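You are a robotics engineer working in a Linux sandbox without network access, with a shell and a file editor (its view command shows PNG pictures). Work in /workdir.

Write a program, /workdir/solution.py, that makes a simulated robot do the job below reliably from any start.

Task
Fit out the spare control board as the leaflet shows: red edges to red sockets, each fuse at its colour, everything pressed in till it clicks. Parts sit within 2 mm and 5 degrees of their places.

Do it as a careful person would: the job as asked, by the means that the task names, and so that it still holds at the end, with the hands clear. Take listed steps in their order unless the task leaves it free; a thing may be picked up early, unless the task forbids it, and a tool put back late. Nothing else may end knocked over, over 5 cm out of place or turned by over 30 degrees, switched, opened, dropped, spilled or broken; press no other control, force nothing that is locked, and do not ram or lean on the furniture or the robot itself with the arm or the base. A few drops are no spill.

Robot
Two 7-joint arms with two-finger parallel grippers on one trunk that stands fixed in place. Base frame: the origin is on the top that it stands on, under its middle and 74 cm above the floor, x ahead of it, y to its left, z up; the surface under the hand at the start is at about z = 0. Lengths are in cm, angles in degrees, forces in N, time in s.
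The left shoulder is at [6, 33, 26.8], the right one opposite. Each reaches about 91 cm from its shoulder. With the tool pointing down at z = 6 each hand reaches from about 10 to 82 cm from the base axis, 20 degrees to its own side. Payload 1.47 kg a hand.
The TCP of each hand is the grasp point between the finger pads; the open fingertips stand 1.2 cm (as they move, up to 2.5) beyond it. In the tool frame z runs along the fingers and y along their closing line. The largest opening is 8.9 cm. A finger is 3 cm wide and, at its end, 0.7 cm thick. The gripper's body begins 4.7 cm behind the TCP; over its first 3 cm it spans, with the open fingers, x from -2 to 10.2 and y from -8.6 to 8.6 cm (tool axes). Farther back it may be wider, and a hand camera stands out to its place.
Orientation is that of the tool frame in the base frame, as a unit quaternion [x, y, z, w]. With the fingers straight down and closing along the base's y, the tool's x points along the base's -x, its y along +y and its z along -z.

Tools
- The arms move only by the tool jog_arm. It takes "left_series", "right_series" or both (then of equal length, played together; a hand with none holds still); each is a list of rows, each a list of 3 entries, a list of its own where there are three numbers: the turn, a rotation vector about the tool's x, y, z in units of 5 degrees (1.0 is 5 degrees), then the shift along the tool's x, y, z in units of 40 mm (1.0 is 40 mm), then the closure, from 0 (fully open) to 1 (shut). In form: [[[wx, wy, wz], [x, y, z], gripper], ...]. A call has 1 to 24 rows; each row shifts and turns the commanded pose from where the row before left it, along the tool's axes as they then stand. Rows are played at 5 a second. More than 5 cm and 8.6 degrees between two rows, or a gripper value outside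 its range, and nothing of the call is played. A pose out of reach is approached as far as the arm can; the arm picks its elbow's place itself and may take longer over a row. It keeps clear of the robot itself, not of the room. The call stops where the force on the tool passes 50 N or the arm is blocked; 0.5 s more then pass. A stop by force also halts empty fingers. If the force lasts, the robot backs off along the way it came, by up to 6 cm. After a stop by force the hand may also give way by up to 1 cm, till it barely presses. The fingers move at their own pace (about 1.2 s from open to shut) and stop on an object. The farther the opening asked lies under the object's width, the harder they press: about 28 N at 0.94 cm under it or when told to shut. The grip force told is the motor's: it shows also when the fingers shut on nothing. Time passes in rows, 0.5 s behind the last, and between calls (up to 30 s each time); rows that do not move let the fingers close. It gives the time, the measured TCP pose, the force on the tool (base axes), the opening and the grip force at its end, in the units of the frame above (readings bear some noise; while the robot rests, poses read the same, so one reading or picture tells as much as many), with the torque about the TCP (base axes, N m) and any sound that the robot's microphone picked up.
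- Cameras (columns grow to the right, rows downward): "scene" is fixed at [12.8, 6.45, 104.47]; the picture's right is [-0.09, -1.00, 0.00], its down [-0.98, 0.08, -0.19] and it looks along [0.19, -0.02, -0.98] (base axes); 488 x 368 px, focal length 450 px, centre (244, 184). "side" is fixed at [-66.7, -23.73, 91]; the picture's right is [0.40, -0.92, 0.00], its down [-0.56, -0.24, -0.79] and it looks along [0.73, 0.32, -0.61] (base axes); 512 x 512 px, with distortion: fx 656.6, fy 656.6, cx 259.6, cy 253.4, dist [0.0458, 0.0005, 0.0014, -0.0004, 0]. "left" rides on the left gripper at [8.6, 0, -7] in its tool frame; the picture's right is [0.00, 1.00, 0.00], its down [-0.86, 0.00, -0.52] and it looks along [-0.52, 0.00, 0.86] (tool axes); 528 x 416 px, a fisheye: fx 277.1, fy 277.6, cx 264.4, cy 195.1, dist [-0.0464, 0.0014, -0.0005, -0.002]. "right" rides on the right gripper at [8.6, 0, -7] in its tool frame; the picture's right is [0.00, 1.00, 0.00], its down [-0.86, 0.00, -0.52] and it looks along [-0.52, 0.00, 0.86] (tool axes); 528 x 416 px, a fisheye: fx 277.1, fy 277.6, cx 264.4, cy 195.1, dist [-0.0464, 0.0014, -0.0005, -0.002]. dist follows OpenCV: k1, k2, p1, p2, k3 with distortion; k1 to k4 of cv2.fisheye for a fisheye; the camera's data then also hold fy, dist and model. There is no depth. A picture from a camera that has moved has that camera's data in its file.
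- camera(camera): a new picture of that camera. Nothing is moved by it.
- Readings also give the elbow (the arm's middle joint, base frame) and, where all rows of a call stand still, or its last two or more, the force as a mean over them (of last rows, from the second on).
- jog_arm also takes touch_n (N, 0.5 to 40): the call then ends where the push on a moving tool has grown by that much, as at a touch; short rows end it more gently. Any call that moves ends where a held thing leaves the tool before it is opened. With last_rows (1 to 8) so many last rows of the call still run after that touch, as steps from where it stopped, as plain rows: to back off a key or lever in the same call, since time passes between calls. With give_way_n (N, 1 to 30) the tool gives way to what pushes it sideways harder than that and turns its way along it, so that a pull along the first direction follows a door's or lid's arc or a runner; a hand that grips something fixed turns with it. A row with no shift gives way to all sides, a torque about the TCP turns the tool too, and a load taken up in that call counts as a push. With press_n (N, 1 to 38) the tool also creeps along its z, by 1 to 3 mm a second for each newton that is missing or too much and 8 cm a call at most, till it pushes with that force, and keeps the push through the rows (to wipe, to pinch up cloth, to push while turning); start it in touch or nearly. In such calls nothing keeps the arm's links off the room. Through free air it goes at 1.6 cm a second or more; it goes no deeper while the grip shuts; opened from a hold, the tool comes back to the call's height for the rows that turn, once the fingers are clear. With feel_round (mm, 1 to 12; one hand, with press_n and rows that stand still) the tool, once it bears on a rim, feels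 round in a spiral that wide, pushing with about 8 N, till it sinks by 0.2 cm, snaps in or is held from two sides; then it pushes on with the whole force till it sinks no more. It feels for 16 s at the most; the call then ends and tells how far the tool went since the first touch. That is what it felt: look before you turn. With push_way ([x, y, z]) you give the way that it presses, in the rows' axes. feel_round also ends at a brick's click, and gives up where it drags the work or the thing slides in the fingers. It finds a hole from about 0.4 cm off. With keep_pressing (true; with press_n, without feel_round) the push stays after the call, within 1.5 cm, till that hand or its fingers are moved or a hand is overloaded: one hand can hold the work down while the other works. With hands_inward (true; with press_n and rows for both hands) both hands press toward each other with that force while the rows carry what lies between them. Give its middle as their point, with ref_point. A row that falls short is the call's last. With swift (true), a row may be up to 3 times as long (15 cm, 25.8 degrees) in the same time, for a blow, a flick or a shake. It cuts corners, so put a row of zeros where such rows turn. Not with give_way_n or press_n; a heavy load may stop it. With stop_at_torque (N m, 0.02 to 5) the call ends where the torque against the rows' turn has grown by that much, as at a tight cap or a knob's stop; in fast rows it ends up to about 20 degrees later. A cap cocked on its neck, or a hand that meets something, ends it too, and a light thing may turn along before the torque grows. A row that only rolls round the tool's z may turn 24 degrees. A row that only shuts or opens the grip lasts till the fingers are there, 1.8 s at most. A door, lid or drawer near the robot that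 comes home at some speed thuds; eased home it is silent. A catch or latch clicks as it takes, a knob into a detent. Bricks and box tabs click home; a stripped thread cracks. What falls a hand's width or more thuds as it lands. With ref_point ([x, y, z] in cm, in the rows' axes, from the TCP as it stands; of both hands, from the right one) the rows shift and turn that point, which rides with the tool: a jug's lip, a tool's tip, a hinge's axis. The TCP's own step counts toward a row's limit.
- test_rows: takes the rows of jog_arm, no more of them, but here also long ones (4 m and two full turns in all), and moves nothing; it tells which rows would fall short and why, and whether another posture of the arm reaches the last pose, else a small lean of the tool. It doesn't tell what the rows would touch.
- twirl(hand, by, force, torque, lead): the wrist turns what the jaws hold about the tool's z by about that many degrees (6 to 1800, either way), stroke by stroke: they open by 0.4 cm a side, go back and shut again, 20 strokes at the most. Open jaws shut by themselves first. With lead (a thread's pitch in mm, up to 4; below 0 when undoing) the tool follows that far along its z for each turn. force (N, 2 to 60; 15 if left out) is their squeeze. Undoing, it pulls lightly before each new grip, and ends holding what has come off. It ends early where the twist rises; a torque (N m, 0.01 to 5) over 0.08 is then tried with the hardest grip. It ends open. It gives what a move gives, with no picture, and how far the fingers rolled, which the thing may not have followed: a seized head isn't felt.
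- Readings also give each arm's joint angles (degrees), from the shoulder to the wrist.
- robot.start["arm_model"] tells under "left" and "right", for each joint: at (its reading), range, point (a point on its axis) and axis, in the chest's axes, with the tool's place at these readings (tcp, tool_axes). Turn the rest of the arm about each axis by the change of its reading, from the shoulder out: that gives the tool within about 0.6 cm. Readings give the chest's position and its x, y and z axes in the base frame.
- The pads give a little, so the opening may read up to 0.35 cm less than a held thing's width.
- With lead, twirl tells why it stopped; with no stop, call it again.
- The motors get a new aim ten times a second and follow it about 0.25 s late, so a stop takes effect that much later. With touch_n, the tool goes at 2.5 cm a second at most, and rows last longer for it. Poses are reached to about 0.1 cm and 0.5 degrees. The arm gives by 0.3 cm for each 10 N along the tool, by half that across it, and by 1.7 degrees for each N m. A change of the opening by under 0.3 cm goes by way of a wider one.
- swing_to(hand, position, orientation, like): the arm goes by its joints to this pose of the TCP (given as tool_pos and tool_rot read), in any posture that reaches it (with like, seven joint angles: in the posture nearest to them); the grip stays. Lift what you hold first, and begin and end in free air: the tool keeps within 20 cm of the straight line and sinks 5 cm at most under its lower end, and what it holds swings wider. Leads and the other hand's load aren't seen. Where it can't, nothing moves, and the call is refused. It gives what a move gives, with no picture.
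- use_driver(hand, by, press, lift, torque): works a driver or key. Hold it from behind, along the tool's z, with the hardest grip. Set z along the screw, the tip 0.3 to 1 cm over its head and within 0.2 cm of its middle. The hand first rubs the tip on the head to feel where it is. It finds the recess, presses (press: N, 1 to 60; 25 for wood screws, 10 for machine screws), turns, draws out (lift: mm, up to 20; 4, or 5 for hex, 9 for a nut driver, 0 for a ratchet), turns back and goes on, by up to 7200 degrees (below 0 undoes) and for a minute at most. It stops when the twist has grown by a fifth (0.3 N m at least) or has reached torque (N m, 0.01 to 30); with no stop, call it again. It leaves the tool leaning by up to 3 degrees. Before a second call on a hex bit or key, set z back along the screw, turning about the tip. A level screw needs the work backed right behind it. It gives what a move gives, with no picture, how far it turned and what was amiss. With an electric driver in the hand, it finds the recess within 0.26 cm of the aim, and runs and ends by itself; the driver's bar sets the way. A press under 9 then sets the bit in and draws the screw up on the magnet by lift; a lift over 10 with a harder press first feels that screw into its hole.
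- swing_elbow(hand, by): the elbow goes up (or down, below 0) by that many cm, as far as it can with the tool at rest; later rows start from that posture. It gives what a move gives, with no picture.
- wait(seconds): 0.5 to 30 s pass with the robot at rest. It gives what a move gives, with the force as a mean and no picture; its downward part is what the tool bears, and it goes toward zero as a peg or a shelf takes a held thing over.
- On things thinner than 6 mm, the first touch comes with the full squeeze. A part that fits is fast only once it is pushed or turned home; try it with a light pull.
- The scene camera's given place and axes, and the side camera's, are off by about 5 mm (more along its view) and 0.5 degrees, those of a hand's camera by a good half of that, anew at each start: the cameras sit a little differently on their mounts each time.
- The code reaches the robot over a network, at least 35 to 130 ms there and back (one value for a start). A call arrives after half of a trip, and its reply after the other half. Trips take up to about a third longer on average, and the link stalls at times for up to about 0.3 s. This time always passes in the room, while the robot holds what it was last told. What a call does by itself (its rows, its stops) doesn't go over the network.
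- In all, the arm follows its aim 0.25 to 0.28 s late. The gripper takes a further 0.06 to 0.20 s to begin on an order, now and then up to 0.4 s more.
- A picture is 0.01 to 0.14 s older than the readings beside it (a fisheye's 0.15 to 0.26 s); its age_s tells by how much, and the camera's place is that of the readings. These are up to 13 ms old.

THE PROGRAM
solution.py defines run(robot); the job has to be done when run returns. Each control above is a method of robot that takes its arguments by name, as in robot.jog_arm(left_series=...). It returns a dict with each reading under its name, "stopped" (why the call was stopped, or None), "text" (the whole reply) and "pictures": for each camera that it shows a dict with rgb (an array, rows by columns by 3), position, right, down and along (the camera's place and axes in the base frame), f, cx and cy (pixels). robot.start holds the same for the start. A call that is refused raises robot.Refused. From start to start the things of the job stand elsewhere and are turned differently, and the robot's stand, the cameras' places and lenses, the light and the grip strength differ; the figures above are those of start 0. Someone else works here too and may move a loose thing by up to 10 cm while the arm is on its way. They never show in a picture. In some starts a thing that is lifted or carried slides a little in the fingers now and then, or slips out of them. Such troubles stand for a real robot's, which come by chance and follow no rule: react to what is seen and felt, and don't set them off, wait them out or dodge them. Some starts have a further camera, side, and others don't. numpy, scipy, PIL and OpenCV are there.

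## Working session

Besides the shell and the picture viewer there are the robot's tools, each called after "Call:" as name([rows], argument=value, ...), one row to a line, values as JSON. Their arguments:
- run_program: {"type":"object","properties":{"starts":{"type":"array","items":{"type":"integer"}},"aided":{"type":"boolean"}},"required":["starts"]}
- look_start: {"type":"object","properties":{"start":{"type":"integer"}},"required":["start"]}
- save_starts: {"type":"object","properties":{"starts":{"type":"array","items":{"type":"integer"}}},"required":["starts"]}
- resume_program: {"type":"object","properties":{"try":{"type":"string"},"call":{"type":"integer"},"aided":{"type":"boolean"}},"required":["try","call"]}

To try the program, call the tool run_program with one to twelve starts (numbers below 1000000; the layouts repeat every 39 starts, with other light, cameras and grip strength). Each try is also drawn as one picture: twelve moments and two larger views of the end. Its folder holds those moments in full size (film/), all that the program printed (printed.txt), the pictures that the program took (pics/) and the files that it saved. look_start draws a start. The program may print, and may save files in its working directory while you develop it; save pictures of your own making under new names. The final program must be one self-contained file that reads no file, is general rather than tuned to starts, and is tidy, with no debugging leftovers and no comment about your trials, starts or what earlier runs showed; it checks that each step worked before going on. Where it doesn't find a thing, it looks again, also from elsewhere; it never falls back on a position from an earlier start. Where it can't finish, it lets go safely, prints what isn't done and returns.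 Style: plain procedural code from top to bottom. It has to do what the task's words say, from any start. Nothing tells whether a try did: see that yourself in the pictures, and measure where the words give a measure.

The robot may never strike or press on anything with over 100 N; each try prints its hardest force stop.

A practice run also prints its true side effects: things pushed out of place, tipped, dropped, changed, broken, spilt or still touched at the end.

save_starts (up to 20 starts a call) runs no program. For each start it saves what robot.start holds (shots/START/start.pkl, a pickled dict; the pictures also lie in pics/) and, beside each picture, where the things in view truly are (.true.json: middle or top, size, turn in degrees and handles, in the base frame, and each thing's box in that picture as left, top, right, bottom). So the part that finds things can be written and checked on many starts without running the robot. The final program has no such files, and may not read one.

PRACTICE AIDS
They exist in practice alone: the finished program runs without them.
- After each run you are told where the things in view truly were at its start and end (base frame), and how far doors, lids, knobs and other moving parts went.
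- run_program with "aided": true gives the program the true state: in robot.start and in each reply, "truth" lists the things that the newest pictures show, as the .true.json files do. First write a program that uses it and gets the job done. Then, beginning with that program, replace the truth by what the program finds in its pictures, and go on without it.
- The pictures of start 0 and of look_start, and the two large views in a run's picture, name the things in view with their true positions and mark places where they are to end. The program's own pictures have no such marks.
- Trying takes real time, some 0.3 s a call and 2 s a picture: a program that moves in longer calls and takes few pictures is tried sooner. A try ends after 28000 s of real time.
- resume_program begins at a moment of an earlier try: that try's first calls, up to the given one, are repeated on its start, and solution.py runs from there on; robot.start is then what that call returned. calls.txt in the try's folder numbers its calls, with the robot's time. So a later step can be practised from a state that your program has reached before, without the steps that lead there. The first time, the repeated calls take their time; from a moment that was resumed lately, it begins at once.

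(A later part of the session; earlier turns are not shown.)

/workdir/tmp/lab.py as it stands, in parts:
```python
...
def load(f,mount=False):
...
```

```bash
cd /workdir; cat src/dev2.py src/ex.py src/e8.py tmp/lab.py tmp/r1.py tmp/s3.py tmp/r3.py
```

```text
import pickle, time
np.set_printoptions(precision=2, suppress=True, linewidth=200)
def log(*a):
    with open('log.txt','a') as f: print(*a,file=f)
def low_boxes(): return state['low']
def trace(name,a,r):
    if name=='refused': log('REFUSED',a,r); return
    if name=='picture':
        pickle.dump(dict(pic=a,cam=r['name'],gap=r.get('gap'),cit=state['camera_in_tool'],mount=dict(state['mount']),board=state.get('board'),tag=state.get('tag',''),extra=state.get('extra')),open(f"v{state['n']:03d}_{r['name']}_{state.get('tag','')}.pkl",'wb')); state['n']+=1; return
    if name in('swing_to','jog_arm'):
        h=a.get('hand') or ('left' if 'left_series' in a else 'right')
        log(name,h,'t',r['clock'],r[h+'_tool_pos'],'q',r[h+'_joint angles'],'dq',(np.array(r[h+'_joint angles'])-a['like']) if 'like' in a else '','gap',r[h+'_finger_gap'],r[h+'_grip_force'],'F',r[h+'_wrist_force'],r['stopped'] or '',[v for k,v in r.items() if 'sound' in k or 'short' in k] or '', 'real %.0f'%(time.time()-state['t0']))
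def snap(c,tag=''):
    r=call('camera',camera=c); pic=r['pictures'][c]
    d={k:v for k,v in state['readings'].items() if k not in('pictures','text','arm_model')}
    pickle.dump(dict(pic=pic,r=d,cam=c,tag=tag),open(f"v{state['n']:03d}_{c}_{tag}.pkl",'wb')); state['n']+=1
    return pic
def dev_init(robot,board):
    state.update(robot=robot,readings=dict(robot.start),random=np.random.default_rng(0),n=0,t0=time.time())
    state['arms']={h:read_arm_model(h) for h in HANDS}
    state['aim']={h:tool_pose(h) for h in HANDS}; state['closure']={h:0.0 for h in HANDS}; state['held']={h:None for h in HANDS}
    state['mount']={h:np.eye(4) for h in HANDS}; state['sightings']={h:[] for h in HANDS}
    state['camera_in_tool']={h:inverse(tool_pose(h))@camera_frame(robot.start['pictures'][h]) for h in HANDS}
    B=frame(turn('z',board[2]),[board[0],board[1],0]); state['board']=B
    th=robot.start['truth']; th=th['things'] if isinstance(th,dict) else th
    th=pickle.loads(TRUTH)[START] if 0 else th
    state['things']=th
    state['walls']=[(B@frame(None,[0,92,0]),np.array([300,50,300])),(B@frame(None,[-111,0,0]),np.array([50,300,300])),(B@frame(None,[95,32,13]),np.array([28,12,14]))]
    state['low']=[(B@frame(None,[0,0,1]),np.array([10,6.5,1.5]))]
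    for t in th:
        T=frame(turn('z',t['yaw']),t['centre'])
        if t['name']=='leaflet':
            state['walls']+=[(T@frame(turn('x',55),[0,-0.3,0]),np.array([21,16.3,.5])),(T@frame(None,[0,5,-6.5]),np.array([21,5,6.6]))]
        else:
            hs=np.array(t['size'])/2; hs[2]=(t['foot_top_z'][1]-t['foot_top_z'][0])/2
            if t['tilt']>30: hs[:2]=1.2
            state['low'].append((T,hs))
CAM=frame(np.array([[0,1,0],[-0.857,0,-0.5153],[-0.5153,0,0.857]]).T,[8.63,0,-7.0])
def view_pose(target,az,tilt,local):
    """tool whose camera side points to azimuth az, leaning toward it by tilt, with target at tool coordinates local"""
    R=turn('z',az+180)@POINT_DOWN@turn('y',-tilt)
    return frame(R,np.array(target)-R@np.array(local))

def deg(d): return np.r_[d[:3],np.degrees(d[3:])]
ALL=[(ROUGH,4),(MEDIUM,4),(FINE,5)]
def hand_eye(h,yaws=(270,180,90)):
    state['tag']='board'
    for a in yaws:
        if travel(h,view_pose(apply(state['board'],[0,0,1.5]),heading(state['board'])+a,0,(5,0,7))): sight_board(look(h),ALL); calibrate()
    log('mount',deg(difference(state['mount'][h],np.eye(4))),'board',state['board'][:3,3],heading(state['board']))
def seen_goal(h,v,G):
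    """goal in reading coordinates for a goal G given in the view's coordinates"""
    return tool_pose(h)@inverse(v['tool'])@G
def pick(h,m,T,g,width,opening=1.2,tag='pick'):
    """g: tool pose in the part's frame"""
    state['tag']=tag; G=T@g; V=[]
    up=frame(None,[0,0,-3.5])
    for P in (shifted(frame(turn('z',60)@G[:3,:3],G[:3,3]),[0,0,4]),shifted(G,[0,0,3])):
        if not V: assert travel(h,P); set_gap(h,width+opening+1)
        else: jog(h,P)
        V.append(look(h))
    T1,res,H=fit(m,T,V,ALL,(T,firmness_of([.3,.3,.1],3))); log('part',deg(difference(T1,T)),[(int(r['cost']),int(r['plain'])) for r in res])
    G=T1@g; goal=seen_goal(h,V[-1],G)
    state['closure'][h]=1-(width+opening)/8.9
    jog(h,shifted(goal,[0,0,1])); jog(h,goal,step=.3,touch_n=6,rest=1)
    v=look(h); T2,res,H=fit(m,T1,[v],[(FINE,4)],(T1,firmness_of(.03,.5)*30)); log('near',deg(difference(T2,T1)),'tool err',deg(difference(v['tool'],G)))
    log('gap',set_gap(h,0))
    held=inverse(v['tool'])@T2; held[1,3]=held[1,3]-(held@inverse(g)@np.eye(4))[1,3]*0
    v=look(h); T3,res,H=fit(m,T2,[v],ALL[1:],(T2,firmness_of([.1,.1,.02],2)*30)); held=inverse(v['tool'])@T3; log('held',deg(difference(held,inverse(g))))
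    jog(h,shifted(state['aim'][h],[0,0,5]))
    return held
def measure(h,m,held,firm=(.03,1)):
    v=look(h); T=v['tool']@held
    T1,res,H=fit(m,T,[v],[(MEDIUM,2),(FINE,4)],(T,firmness_of(*firm)*30))
    B,rb,_=fit(MODELS['board'],state['board'],[v],[(MEDIUM,2),(FINE,3)],(state['board'],firmness_of([.06,.06,.04],.1)*50),[(m,T1)])
    return v,T1,B
def looking_poses(target, local, tilts, count=12):
    poses=[]
    for tilt in tilts:
        for azimuth in np.arange(count)*360/count:
            rot=turn('z',azimuth)@POINT_DOWN@turn('y',-tilt); poses.append(frame(rot,target-rot@local))
    return poses
def go_look(h,poses,penalty):
    found=find_postures(h,poses,travel_balls(h),joints_of(other_hand(h)),1.5,8); opts=[]
    for T,(q,c),pen in zip(poses,found,penalty):
        for qi,ci in zip(q[:3],c): opts.append((ci+pen+np.abs((qi-joints_of(h))*[1,1,1,1,.7,.7,.4]).max()/40,T,qi))
    opts.sort(key=lambda o:o[0])
    for c,T,q in opts[:5]:
        if travel(h,T,q[None]): return look(h)
def park(h):
    s=1 if h=='left' else -1
    ok=travel(h,frame(turn('z',s*140)@POINT_DOWN,[-18,s*53,34])); log('park',h,ok)
def run(robot):
    th=robot.start['truth']; th=th['things'] if isinstance(th,dict) else th
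    dev_init(robot,(30,15,-90))
    seen=list(th)
    state['tag']='pivot'
    for h in HANDS:
        T=tool_pose(h); jog(h,T@frame(None,[0,0,-17])@frame(turn('y',35))@frame(None,[0,0,17])); look(h)
    L=[t for t in th if t['name']=='leaflet'][0]; yaw=-90 if L['yaw']>-112 else -135
    c=np.array(L['centre'])-30.9*turn('z',yaw)[:,1]; rd=state['readings']; keep={k:state[k] for k in('n','camera_in_tool')}
    dev_init(robot,(c[0],c[1],yaw)); state.update(keep); state['readings']=rd; state['aim']={h:tool_pose(h) for h in HANDS}
    B=state['board']; todo=[t for t in th if t['name'] not in('leaflet','driver holder','module holder')]
    for h in('left','right'):
        park(other_hand(h)); state['tag']='survey'
        for X,Y in([(-27,-12),(-27,10),(0,10)] if h=='left' else [(0,-12),(27,-12),(27,10)]):
            tilts=(-31,-15,0); poses=looking_poses(apply(B,[X,Y,0]),np.array([8.6,0,-7])+30*np.array([-.515,0,.857]),tilts)
            if go_look(h,poses,np.repeat([0,1,2.5],12)) is None: print('no survey',X,Y)
        for t in todo[:]:
            p=np.array(t['centre'],float)
            if (h=='left' and p[1]<5) or np.hypot(*(p[:2]-B[:2,3]))>55: continue
            state['tag']=t['name'].split()[0]; state['extra']=t
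            tilts=(0,-20,20,-35); poses=looking_poses(p,np.array([1.5,0,5.5+3*(t['name'][0]=='f')]),tilts); pen=np.repeat([0,1,1,2],12)
            v=go_look(h,poses,pen)
            if v is None: print('no view',h,t['name'],p); continue
            a=unit(v['camera'][:3,3]-p); ang=np.array([np.degrees(np.arccos(min(1,a@unit(apply(T,[8.6,0,-7])-p)))) for T in poses])
            if go_look(h,poses,pen+np.maximum(0,42-ang)/4) is None: print('no second view')
            todo.remove(t)
import os; os.environ['OMP_NUM_THREADS']=os.environ['OPENBLAS_NUM_THREADS']='1'
import sys,glob,pickle,time,json,re
for f in 'head geom models arm motion vision views search parts grasp plan job'.split():
    if os.path.exists(f'/workdir/src/{f}.py'): exec(compile(open(f'/workdir/src/{f}.py').read(),f,'exec'))
cv2.setNumThreads(1)
np.set_printoptions(precision=3,suppress=True,linewidth=200)
def trace(*a): pass
def deg(d): return np.r_[d[:3],np.degrees(d[3:])]
TRUTH=pickle.load(open('/workdir/tmp/truth.pkl','rb'))
def begin(s):
    st=pickle.load(open(f'/workdir/shots/{s%39 if not os.path.exists(f"/workdir/shots/{s}") else s}/start.pkl','rb')); state.clear()
    state.update(readings=dict(st),random=np.random.default_rng(0),mount={h:np.eye(4) for h in HANDS},held={h:None for h in HANDS},sightings={h:[] for h in HANDS},parts=[],holders=[])
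    state['arms']={h:read_arm_model(h) for h in HANDS}
    state['camera_in_tool']={h:inverse(tool_pose(h))@camera_frame(st['pictures'][h]) for h in HANDS}
    return st
def load(f,mount=False):
    d=pickle.load(open(f,'rb')); c=d['cam']
    state['readings'][c+'_finger_gap']=d['gap']
    if 'readings' in d: state['readings'].update(d['readings'])
    else:
        for h in HANDS: state['readings'][h+'_joint angles']=[0,0,0,0,0,0,0]
    if mount: state['mount']=d['mount']
    state['camera_in_tool']=d['cit']
    v=make_view(c,d['pic']); v['file']=f; v['d']=d; return v
def show(model,T,patch,size=None):
    r=compare(model,T,patch,FINE,False) if patch else None
    if r is None: return (np.zeros((size,size*2,3),np.uint8))
    im=patch_layer(patch,1,2)[0]
    syn=blur((r['cover']@r['colours']+(1-r['cover'].sum(2))[...,None]*r['behind']).astype(np.float32),.62)*r['mask']
    o=np.hstack([im,syn])
    o=(np.clip(o,0,1)**.8*255).astype(np.uint8)[:,:,::-1]
    if size:
        k=size/max(im.shape[:2]); o=cv2.resize(o,None,fx=k,fy=k,interpolation=cv2.INTER_CUBIC)[:size,:2*size]
        o=cv2.copyMakeBorder(o,0,size-o.shape[0],0,2*size-o.shape[1],0)
    return o
def sheet(ims,cols,out='/workdir/tmp/a.png'):
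    ims=list(ims)
    while len(ims)%cols: ims.append(ims[0]*0)
    cv2.imwrite(out,np.vstack([np.hstack(ims[i:i+cols]) for i in range(0,len(ims),cols)]))
def u8(a): return (np.clip(a if a.ndim==3 else np.dstack([a]*3),0,1)*255).astype(np.uint8)[:,:,::-1].copy()
__name__='x'; exec(open('/workdir/tmp/s3.py').read())
ims=[]; last={}
def trace(n,l,x):
    if n=='ranked': last[l]=x
for s in map(int,sys.argv[1:]):
    S=setup(s); state['board'],state['mount']=pickle.load(open(f'tmp/cal{s}.pkl','rb'))
    groups={}
    for f in sorted(glob.glob(f'runs/010_start{s}/v*.pkl')):
        if 'survey' in f or 'pivot' in f: continue
        v=load(f); groups.setdefault(str(v['d']['extra']),[]).append(v)
    for V in groups.values():
        t=V[0]['d']['extra']; c=np.array(t['centre']); [study(v) for v in V]
        P=grid(c[0]+np.arange(-2,2.1,.1),c[1]+np.arange(-2,2.1,.1),[c[2]])[:,:,0]
        am=np.mean([[sampled(v,v['strange'][...,i]*v['judged'],P).sum()*.01 for i in range(1+len(HUES))] for v in V],0)
        k=max(FUSES.values(),key=lambda k:hue_layer(am,k)) if t['name']=='blade fuse' else t['name']
        if len(V)<2 or np.linalg.norm(V[0]['camera'][:3,3]-V[1]['camera'][:3,3])<3: continue
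        T=recognise(V,c+[.4,-.4,0],k); m=MODELS[k]; j=judge(k,T,V,scenery()); f=lambda j:'%.2f %.2f h%.2f l%.2f g%d'%(j['share'],j['fine'],j['hue'],j['lead'],j['gain'])
        W=[(o,judge(o,recognise(V,c,o),V,scenery())) for o in KEY_COLOURS if o!=k and hue_layer(am,o)>(.25 if o[:2]=='ra' else 1)]
        print(s,k[:6],f(j),'err %.2f'%np.linalg.norm(apply(T,middle_of(m))-c),'dyaw',round(heading(T)-t['yaw'])%360,'|',' | '.join(o[:4]+' '+f(j)+'!!'*bool(j['good']) for o,j in W if j['share']>.3))
        ims.append(np.hstack([show(m,T,make_patch(v,m,T,10,scenery()),130) for v in (V+V)[:2]]))
sheet(ims,3,f'tmp/a{sys.argv[1]}.png')
exec(open('/workdir/tmp/lab.py').read())
def setup(s):
    st=begin(s); state['board'],state['leaflet'],state['holders']=pickle.load(open(f'tmp/w{s}.pkl','rb'))
    S=[load(f) for f in sorted(glob.glob(f'runs/010_start{s}/v*pivot.pkl')+glob.glob(f'runs/010_start{s}/v*survey.pkl'))]
    clear_map(); update_map(S); return S
def mapim(s):
    L=state['map']['layers']; im=L[...,:1]*.5*np.ones(3)+sum(L[...,1+i:2+i]*(np.array(COLOURS[h])*1.4-.5) for i,h in enumerate(HUES))
    im=im+(state['map']['weight']<.05)[...,None]*.15
    im=cv2.resize(u8(im.transpose(1,0,2)),None,fx=3,fy=3)
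    px=lambda p:tuple(((apply(inverse(state['board']),p)[:2]-[-56,-35])/CELL*3+1).astype(int).tolist())
    for t in TRUTH[s]:
        if t['name'][-4:] not in('lder','flet'): cv2.circle(im,px(t['centre']),16,(255,255,255),1)
    for p in map_peaks(L[...,0],.6,.2)[0]: cv2.circle(im,px(p),1,(0,255,255),-1)
    return im[::-1]
if __name__=='__main__':
  ims=[]
  for s in (5,12,19,36):
    t=time.time(); S=setup(s); print(time.time()-t); ims.append(mapim(s))
  sheet(ims,2)
__name__='x'; exec(open('/workdir/tmp/s3.py').read())
def sight(view,levels):
    T, results, H = fit(MODELS["board"], state["board"], [view], levels, (state["board"], firmness_of(0.3, 0.5)))
    ray=T[:3,3]-view['camera'][:3,3]; d=np.linalg.norm(ray)
    spread = np.linalg.inv(H * 0.02 + firmness_of(5, 20)) + np.linalg.inv(firmness_of(0.002*d, [0.025*d,.025*d,0.008*d]))
    spread[:3,:3]+=np.outer(ray,ray)*(0.0004*d)**2
    state["sightings"][view["name"]].append((view["nominal"], inverse(view["camera"]) @ T, np.linalg.inv(spread)))
for s in map(int,sys.argv[1:]):
    S=setup(s); V=[load(f) for f in sorted(glob.glob(f'runs/010_start{s}/v*.pkl'))]
    N=[v for h in HANDS for v in best_views([v for v in V if v['name']==h],state['board'],7)]
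    for it in range(2):
        state['sightings']={h:[] for h in HANDS}
        for v in N:
            v['camera']=v['nominal']@state['mount'][v['name']]; sight(v,[(ROUGH,3),(MEDIUM,3),(FINE,3)])
        calibrate(); M=dict(state['mount']); print(s,{h:deg(difference(M[h],np.eye(4))) for h in M})
    for h in HANDS:
        for nom,seen,_ in state['sightings'][h]:
            T=nom@M[h]@seen; ray=T[:3,3]-nom[:3,3]; e=deg(difference(T,state['board'])); a=e[:3]@unit(ray)
            print('   ',h,'d %.0f el %.0f offaxis %.0f along %.2f'%(np.linalg.norm(ray),np.degrees(np.arcsin(-unit(ray)[2])),np.degrees(np.arccos(unit(ray)@nom[:3,2])),a),(e[:3]-a*unit(ray)).round(2),e[3:].round(2))
    pickle.dump((state['board'],M),open(f'tmp/cal{s}.pkl','wb'))
```

View /workdir/start0/pics/000_scene.png

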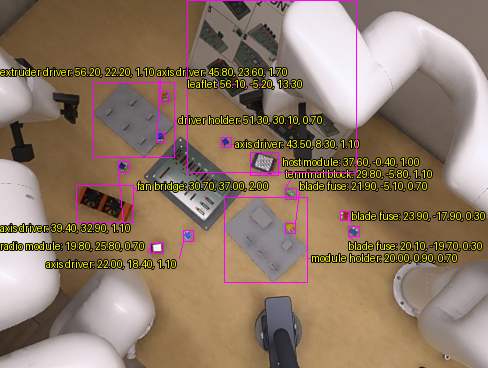

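```bash
cd /workdir && ls runs; ls runs/010_start5 | head; ls shots | head -3; ls shots/0 shots/0/pics; cat shots/0/pics/000_scene.true.json | head -c 3000
```

```text
003_start0
004_start0
005_start0
006_start0
007_start0
008_start0
009_start0
010_start12
010_start19
010_start36
010_start5
calls.txt
film
film.png
log.txt
pics
printed.txt
solution.py
v000_left_pivot.pkl
v001_right_pivot.pkl
v002_left_survey.pkl
0
1
10
shots/0:
pics
start.pkl

shots/0/pics:
000_left.json
000_left.png
000_left.true.json
000_right.json
000_right.png
000_right.true.json
000_scene.json
000_scene.png
000_scene.true.json
000_side.json
000_side.png
000_side.true.json
{"time_s": 0.0, "things": [{"name": "axis driver", "centre": [43.5, 8.3, 1.1], "size": [1.5, 2.0, 2.2], "yaw": -58.0, "tilt": 0, "foot_top_z": [0.0, 2.2], "box": [221, 137, 231, 147]}, {"name": "axis driver", "centre": [45.8, 23.6, 1.7], "size": [1.5, 2.0, 2.2], "yaw": 96.0, "tilt": 0, "foot_top_z": [0.6, 2.8], "box": [157, 132, 164, 142]}, {"name": "axis driver", "centre": [39.4, 32.9, 1.1], "size": [1.5, 2.0, 2.2], "yaw": -125.0, "tilt": 0, "foot_top_z": [0.0, 2.2], "box": [118, 161, 128, 172]}, {"name": "axis driver", "centre": [22.0, 18.4, 1.1], "size": [1.5, 2.0, 2.2], "yaw": 117.0, "tilt": 0, "foot_top_z": [0.0, 2.2], "box": [183, 230, 193, 241]}, {"name": "extruder driver", "centre": [56.2, 22.2, 1.1], "size": [1.5, 2.0, 2.2], "yaw": -82.0, "tilt": 0, "foot_top_z": [0.0, 2.2], "box": [161, 91, 169, 102]}, {"name": "blade fuse", "centre": [23.9, -17.9, 0.3], "size": [1.9, 0.5, 1.8], "yaw": -15.0, "tilt": 90, "foot_top_z": [0.0, 0.5], "box": [340, 211, 349, 220]}, {"name": "blade fuse", "centre": [20.1, -19.7, 0.3], "size": [1.9, 0.5, 1.8], "yaw": -130.0, "tilt": 90, "foot_top_z": [0.0, 0.5], "box": [348, 226, 359, 236]}, {"name":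 "blade fuse", "centre": [21.9, -5.1, 0.7], "size": [1.9, 0.5, 1.8], "yaw": 121.0, "tilt": 93, "foot_top_z": [0.0, 1.4], "box": [285, 223, 295, 233]}, {"name": "host module", "centre": [37.6, -0.4, 1.0], "size": [5.5, 4.0, 2.1], "yaw": 65.0, "tilt": 0, "foot_top_z": [0.0, 2.1], "box": [250, 152, 278, 175]}, {"name": "radio module", "centre": [19.8, 25.8, 0.7], "size": [2.1, 2.8, 1.4], "yaw": 1.0, "tilt": 0, "foot_top_z": [0.0, 1.4], "box": [150, 243, 163, 253]}, {"name": "terminal block", "centre": [29.8, -5.8, 1.1], "size": [2.3, 1.3, 2.3], "yaw": -139.0, "tilt": 0, "foot_top_z": [0.0, 2.3], "box": [285, 188, 296, 199]}, {"name": "fan bridge", "centre": [30.7, 37.0, 2.0], "size": [11.9, 4.2, 4.0], "yaw": -116.0, "tilt": 0, "foot_top_z": [0.0, 4.0], "box": [76, 185, 133, 222]}, {"name": "driver holder", "centre": [51.3, 30.1, 0.7], "size": [17.0, 11.0, 1.4], "yaw": -135.0, "tilt": 0, "foot_top_z": [0.0, 1.4], "box": [93, 82, 174, 157]}, {"name": "leaflet", "centre": [56.1, -5.2, 13.3], "size": [42.0, 19.3, 26.5], "yaw": -135.0, "tilt": 0, "foot_top_z": [0.0, 26.5], "box": [187, 0, 356, 172]}, {"name": "module holder", "centre": [20.0, 0.9, 0.7], "size": [17.0, 11.0, 1.4], "yaw": -142.0, "tilt": 0, "foot_top_z": [0.0, 1.4], "box": [224, 197, 307, 282]}]}
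```

```bash
cd /workdir && python - <<'E'
import pickle,collections
T=pickle.load(open('tmp/truth.pkl','rb'))
by=collections.defaultdict(list)
for s in range(39):
    for t in T[s]:
        if t['name'][-4:] in('lder','flet'): continue
        by[t['name']].append((round(t['tilt']/5)*5,t['foot_top_z'][0]>0.15,s))
for k,v in by.items():
    c=collections.defaultdict(list)
    for a,b,s in v: c[(a,b)].append(s)
    print(k,len(v))
    for key in sorted(c): print('   ',key,len(c[key]),c[key] if len(c[key])<9 else '')
E
cat tmp/t.py
```

```text
axis driver 156
    (0, False) 122 
    (0, True) 12 
    (5, True) 1 [1]
    (100, False) 19 
    (105, False) 1 [30]
    (180, False) 1 [5]
extruder driver 39
    (0, False) 31 
    (0, True) 3 [3, 13, 24]
    (100, False) 5 [12, 17, 32, 33, 37]
blade fuse 117
    (10, True) 1 [28]
    (60, True) 1 [12]
    (90, False) 80 
    (90, True) 21 
    (95, False) 1 [0]
    (100, False) 1 [1]
    (105, False) 9 
    (110, True) 1 [14]
    (115, True) 1 [3]
    (180, False) 1 [19]
host module 39
    (0, False) 27 
    (0, True) 2 [6, 20]
    (5, False) 6 [5, 10, 16, 17, 27, 34]
    (5, True) 1 [25]
    (10, False) 2 [4, 35]
    (15, False) 1 [21]
radio module 39
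    (0, False) 29 
    (0, True) 5 [5, 7, 13, 22, 34]
    (5, True) 1 [26]
    (25, False) 1 [36]
    (35, False) 1 [11]
    (40, False) 2 [12, 37]
terminal block 39
    (0, False) 39 
fan bridge 39
    (0, False) 39 
import json,glob,pickle,numpy as np
T={}
for s in range(40):
    th=[]
    for f in glob.glob(f'shots/{s}/pics/*.true.json'):
        for t in json.load(open(f))['things']:
            if not any(u['name']==t['name'] and u['centre']==t['centre'] for u in th): th.append(t)
    T[s]=th
pickle.dump(T,open('tmp/truth.pkl','wb'))
names=sorted({t['name'] for s in T for t in T[s]})
print(names)
for s in T:
    st=pickle.load(open(f'shots/{s}/start.pkl','rb'))
    print(s,len(T[s]),list(st['pictures']),'L',st['left_tool_pos'],'R',st['right_tool_pos'], ' | '.join(f"{t['name'][:6]} {t['centre'][:2]} {t['yaw']}" for t in sorted(T[s],key=lambda t:t['name']) if t['name'] in('leaflet','driver holder','module holder')))
for s in T:
    print(s,' | '.join(f"{t['name']} z{t['foot_top_z']} t{t['tilt']}" for t in T[s] if t['name'] not in('leaflet','driver holder','module holder') and (t['foot_top_z'][0]>0.05 or t['tilt'] not in (0,90) or (t['tilt']==90)!=(t['name']=='blade fuse'))))
```

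```bash
cd /workdir && ls runs/010_start5/pics | head -8; head -12 runs/010_start5/calls.txt | cut -c1-250; grep -v swing_to runs/009_start0/log.txt | sed -e 's/ q \[[^]]*\] dq//' | cut -c1-200 | head -50; cat src/e7.py
```

```text
000_left.json
000_left.png
000_right.json
000_right.png
000_scene.json
000_scene.png
000_side.json
000_side.png
1 1.6 s jog_arm
2 2.3 s camera
3 4.0 s jog_arm
4 4.8 s camera
5 6.6 s swing_to
6 8.3 s swing_to
7 9.7 s swing_to
8 10.9 s swing_to
9 12.5 s swing_to
10 14.6 s swing_to
11 15.3 s camera
12 17.1 s swing_to
mount [-0.   -0.03  0.02 -0.48  0.23  0.15] board [34.3  16.66  0.  ] -134.74901879458528
jog_arm left t 16.4 [39.05, 32.39, 7.63]  gap 3.65 0.0 F [0.3, 0.9, -0.3]   real 19
jog_arm left t 19.5 [39.09, 32.43, 6.66]  gap 3.65 0.0 F [0.1, 0.9, -0.8]   real 23
part [-0.07 -0.02 -0.19  0.6   0.27  0.21] [(298, 823), (241, 1393)]
jog_arm left t 21.7 [38.9, 32.44, 4.49]  gap 2.66 0.0 F [0.3, 0.1, 0.5]   real 26
jog_arm left t 23.3 [38.97, 32.42, 3.52]  gap 2.66 0.0 F [-0.5, 0.7, -0.1]   real 27
near [-0.   -0.   -0.    0.   -0.06  0.01] tool err [-0.04  0.1   0.09 -0.12  0.1  -0.21]
jog_arm left t 25.5 [38.97, 32.42, 3.52]  gap 1.36 27.5 F [-1.3, -0.3, -0.2]   real 31
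gap 1.36
held [ 0.05 -0.07  0.09  0.44 -0.14 -0.29]
jog_arm left t 27.3 [39.1, 32.34, 8.41]  gap 1.36 27.5 F [-0.1, 1.0, 0.2]   real 34
jog_arm left t 30.6 [39.67, 18.65, 6.52]  gap 1.36 28.3 F [-0.7, -0.8, 0.1]   real 37
inhand change [ 0.    0.    0.    0.05 -0.01  0.03] board [-0.   -0.02 -0.02  0.04  0.01  0.01]
jog_arm left t 33.4 [39.72, 18.54, 6.05]  gap 1.36 27.6 F [-0.8, 0.0, -1.2]   real 42
jog_arm left t 35.4 [39.7, 18.54, 5.52]  gap 1.36 27.8 F [2.2, -0.1, 0.8]   real 43
jog_arm left t 37.4 [39.67, 18.65, 6.52]  gap 1.36 27.8 F [0.2, -1.2, -0.3]   real 48
jog_arm left t 39.1 [39.61, 18.52, 6.21]  gap 1.36 28.0 F [-0.2, -0.7, 1.1]   real 49
jog_arm left t 41.1 [39.69, 18.53, 5.59]  gap 1.36 28.4 F [2.0, -0.3, -1.2]   real 51
jog_arm left t 43.1 [39.59, 18.54, 6.66]  gap 1.36 27.7 F [0.0, 0.4, 0.0]   real 55
jog_arm left t 44.7 [39.61, 18.42, 6.16]  gap 1.36 27.7 F [0.0, -0.3, 0.7]   real 57
jog_arm left t 46.7 [39.58, 18.42, 5.65]  gap 1.36 27.8 F [-0.5, -0.5, -0.3]   real 58
jog_arm left t 48.6 [39.51, 18.44, 6.7]  gap 1.36 27.5 F [-0.5, 0.0, 0.1]   real 62
jog_arm left t 50.2 [39.47, 18.41, 6.27]  gap 1.36 27.8 F [0.3, 1.1, 0.0]   real 63
jog_arm left t 52.2 [39.47, 18.47, 5.75]  gap 1.36 27.8 F [-0.3, -0.1, -0.2]   real 65
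jog_arm left t 54.2 [39.55, 18.57, 6.77]  gap 1.36 27.8 F [0.6, -0.6, 0.6]   real 69
jog_arm left t 55.8 [39.42, 18.37, 6.28]  gap 1.36 27.2 F [-0.1, 0.4, 0.7]   real 70
jog_arm left t 57.8 [39.47, 18.33, 5.71]  gap 1.36 27.5 F [-0.1, -0.2, 0.4]   real 72
jog_arm left t 60.0 [39.48, 18.27, 6.75]  gap 1.36 27.4 F [0.7, -0.1, -0.2]   real 76
jog_arm left t 61.7 [39.64, 18.57, 6.33]  gap 1.36 27.9 F [-0.4, -0.6, 0.0]   real 77
jog_arm left t 64.5 [39.68, 18.6, 5.83]  gap 1.36 28.1 F [2.4, -2.6, 2.8]   real 79
jog_arm left t 67.2 [39.63, 18.59, 6.7]  gap 1.36 28.4 F [-0.4, -0.5, 0.7]   real 84
jog_arm left t 68.8 [39.72, 18.64, 6.35]  gap 1.36 27.9 F [-0.6, -0.8, -1.1]   real 85
jog_arm left t 70.8 [39.68, 18.67, 5.86]  gap 1.36 28.3 F [1.3, 0.6, 0.2]   real 86
jog_arm left t 72.8 [39.57, 18.69, 6.88]  gap 1.36 27.5 F [-0.8, 0.5, 0.7]   real 90
jog_arm left t 74.4 [39.74, 18.68, 6.37]  gap 1.36 28.0 F [-0.3, 0.4, 0.7]   real 92
jog_arm left t 76.4 [39.67, 18.7, 5.89]  gap 1.36 27.8 F [0.1, 0.0, -1.3]   real 93
jog_arm left t 78.4 [39.7, 18.69, 6.87]  gap 1.36 27.8 F [0.0, 0.2, 0.7]   real 97
jog_arm left t 80.0 [39.75, 18.78, 6.51]  gap 1.36 28.0 F [-0.5, 0.1, -0.1]   real 98
jog_arm left t 82.0 [39.69, 18.67, 5.9]  gap 1.36 28.0 F [0.2, -0.2, -0.1]   real 100
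jog_arm left t 84.0 [39.71, 18.79, 6.87]  gap 1.36 28.9 F [0.2, 1.2, 0.2]   real 104
jog_arm left t 85.6 [39.6, 18.43, 6.42]  gap 1.36 27.6 F [-0.1, 0.0, 0.2]   real 105
jog_arm left t 87.6 [39.64, 18.51, 5.83]  gap 1.36 28.1 F [1.2, 0.6, 0.3]   real 107
jog_arm left t 89.8 [39.57, 18.57, 6.94]  gap 1.36 28.3 F [0.3, -0.8, -0.3]   real 111
jog_arm left t 91.4 [39.67, 18.46, 6.54]  gap 1.36 27.8 F [-0.5, -0.4, -0.1]   real 113
jog_arm left t 93.4 [39.63, 18.47, 6.07]  gap 1.36 28.1 F [-0.3, -0.6, 1.6] stopped in row 7 (left hand): the force on the tool changed by as much as was asked; the commanded pose now lies on the row'
jog_arm left t 95.4 [39.81, 18.47, 6.53]  gap 1.36 27.6 F [-0.5, 0.1, -0.1]   real 119
jog_arm left t 97.0 [39.86, 18.45, 6.08]  gap 1.36 27.7 F [0.0, -0.3, 0.0]   real 120
jog_arm left t 99.0 [39.83, 18.5, 5.64]  gap 1.36 28.3 F [0.5, 0.2, 0.7]   real 121
jog_arm left t 101.0 [39.85, 18.56, 6.54]  gap 1.36 27.5 F [0.1, -0.4, 0.0]   real 125
jog_arm left t 102.6 [39.86, 18.44, 6.13]  gap 1.36 28.0 F [0.1, 0.2, -1.3]   real 127
def run(robot):
    dev_init(robot,(34.33,16.53,-135.1)); h='left'; p=P0['board']
    travel('right',frame(POINT_DOWN,[22,-28,30]))
    hand_eye(h)
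    m=MODELS['driver']; T=frame(turn('z',-125),[39.4,32.9,0])
    g=frame(turn('z',180)@POINT_DOWN,[.6,0,1.15+2.51])
    held=pick(h,m,T,g,1.4)
    slot=frame(None,[p['dx']-2*p['dp'],p['dy'],p['zs']])
    assert travel(h,shifted(state['board']@slot@inverse(held),[0,0,3]))
    jog(h,shifted(state['board']@slot@inverse(held),[0,0,.6]))
    state['tag']='hover'; v,T1,B=measure(h,m,held); log('inhand change',deg(difference(inverse(v['tool'])@T1,held)),'board',deg(difference(B,state['board'])))
    base=seen_goal(h,v,B@slot@inverse(T1)@v['tool'])
    for d in [(0,0),(.06,0),(.12,0),(.18,0),(.25,0),(-.06,0),(-.12,0),(-.18,0),(-.25,0),(0,.06),(0,.12),(0,.18),(0,.25),(0,-.06),(0,-.12),(0,-.18),(0,-.25)]:
        G=shifted(base,B[:3,:3]@np.r_[d,0])
        jog(h,shifted(G,[0,0,.6]),shifted(G,[0,0,.15]),step=.3,rest=2); a=difference(tool_pose(h),base)
        r=jog(h,shifted(G,[0,0,-.42]),step=.1,touch_n=5,rest=1); b=difference(tool_pose(h),base)
        state['tag']='try'; v,T1,B2=measure(h,m,held,(.1,2))
        print(d,'hover',B[:3,:3].T@a[:3],'end',B[:3,:3].T@b[:3],'seen',deg(difference(inverse(B2@slot)@T1,np.eye(4))),bool(r['stopped']),r[h+'_wrist_force'],file=open('try.txt','a'))
        jog(h,shifted(G,[0,0,.6]))
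    jog(h,shifted(base,[0,0,.6]),shifted(base,[0,0,.15]),step=.3,rest=2)
    for z in np.arange(0,-1.6,-.1):
        r=jog(h,shifted(base,[0,0,z]),rest=2); print('z',round(z,2),difference(tool_pose(h),base)[:3],r[h+'_wrist_force'],{k:v for k,v in r.items() if 'sound' in k or 'hear' in k},file=open('try.txt','a'))
        if r[h+'_wrist_force'][2]>30: break
    log(r['text']); log(list(r))
    state['tag']='seated'; v,T1,B2=measure(h,m,held,(.1,2)); log('seated',deg(difference(inverse(B2@slot)@T1,np.eye(4))))
    state['aim'][h]=tool_pose(h); set_gap(h,2.6); jog(h,shifted(tool_pose(h),[0,0,3])); look(h)
```

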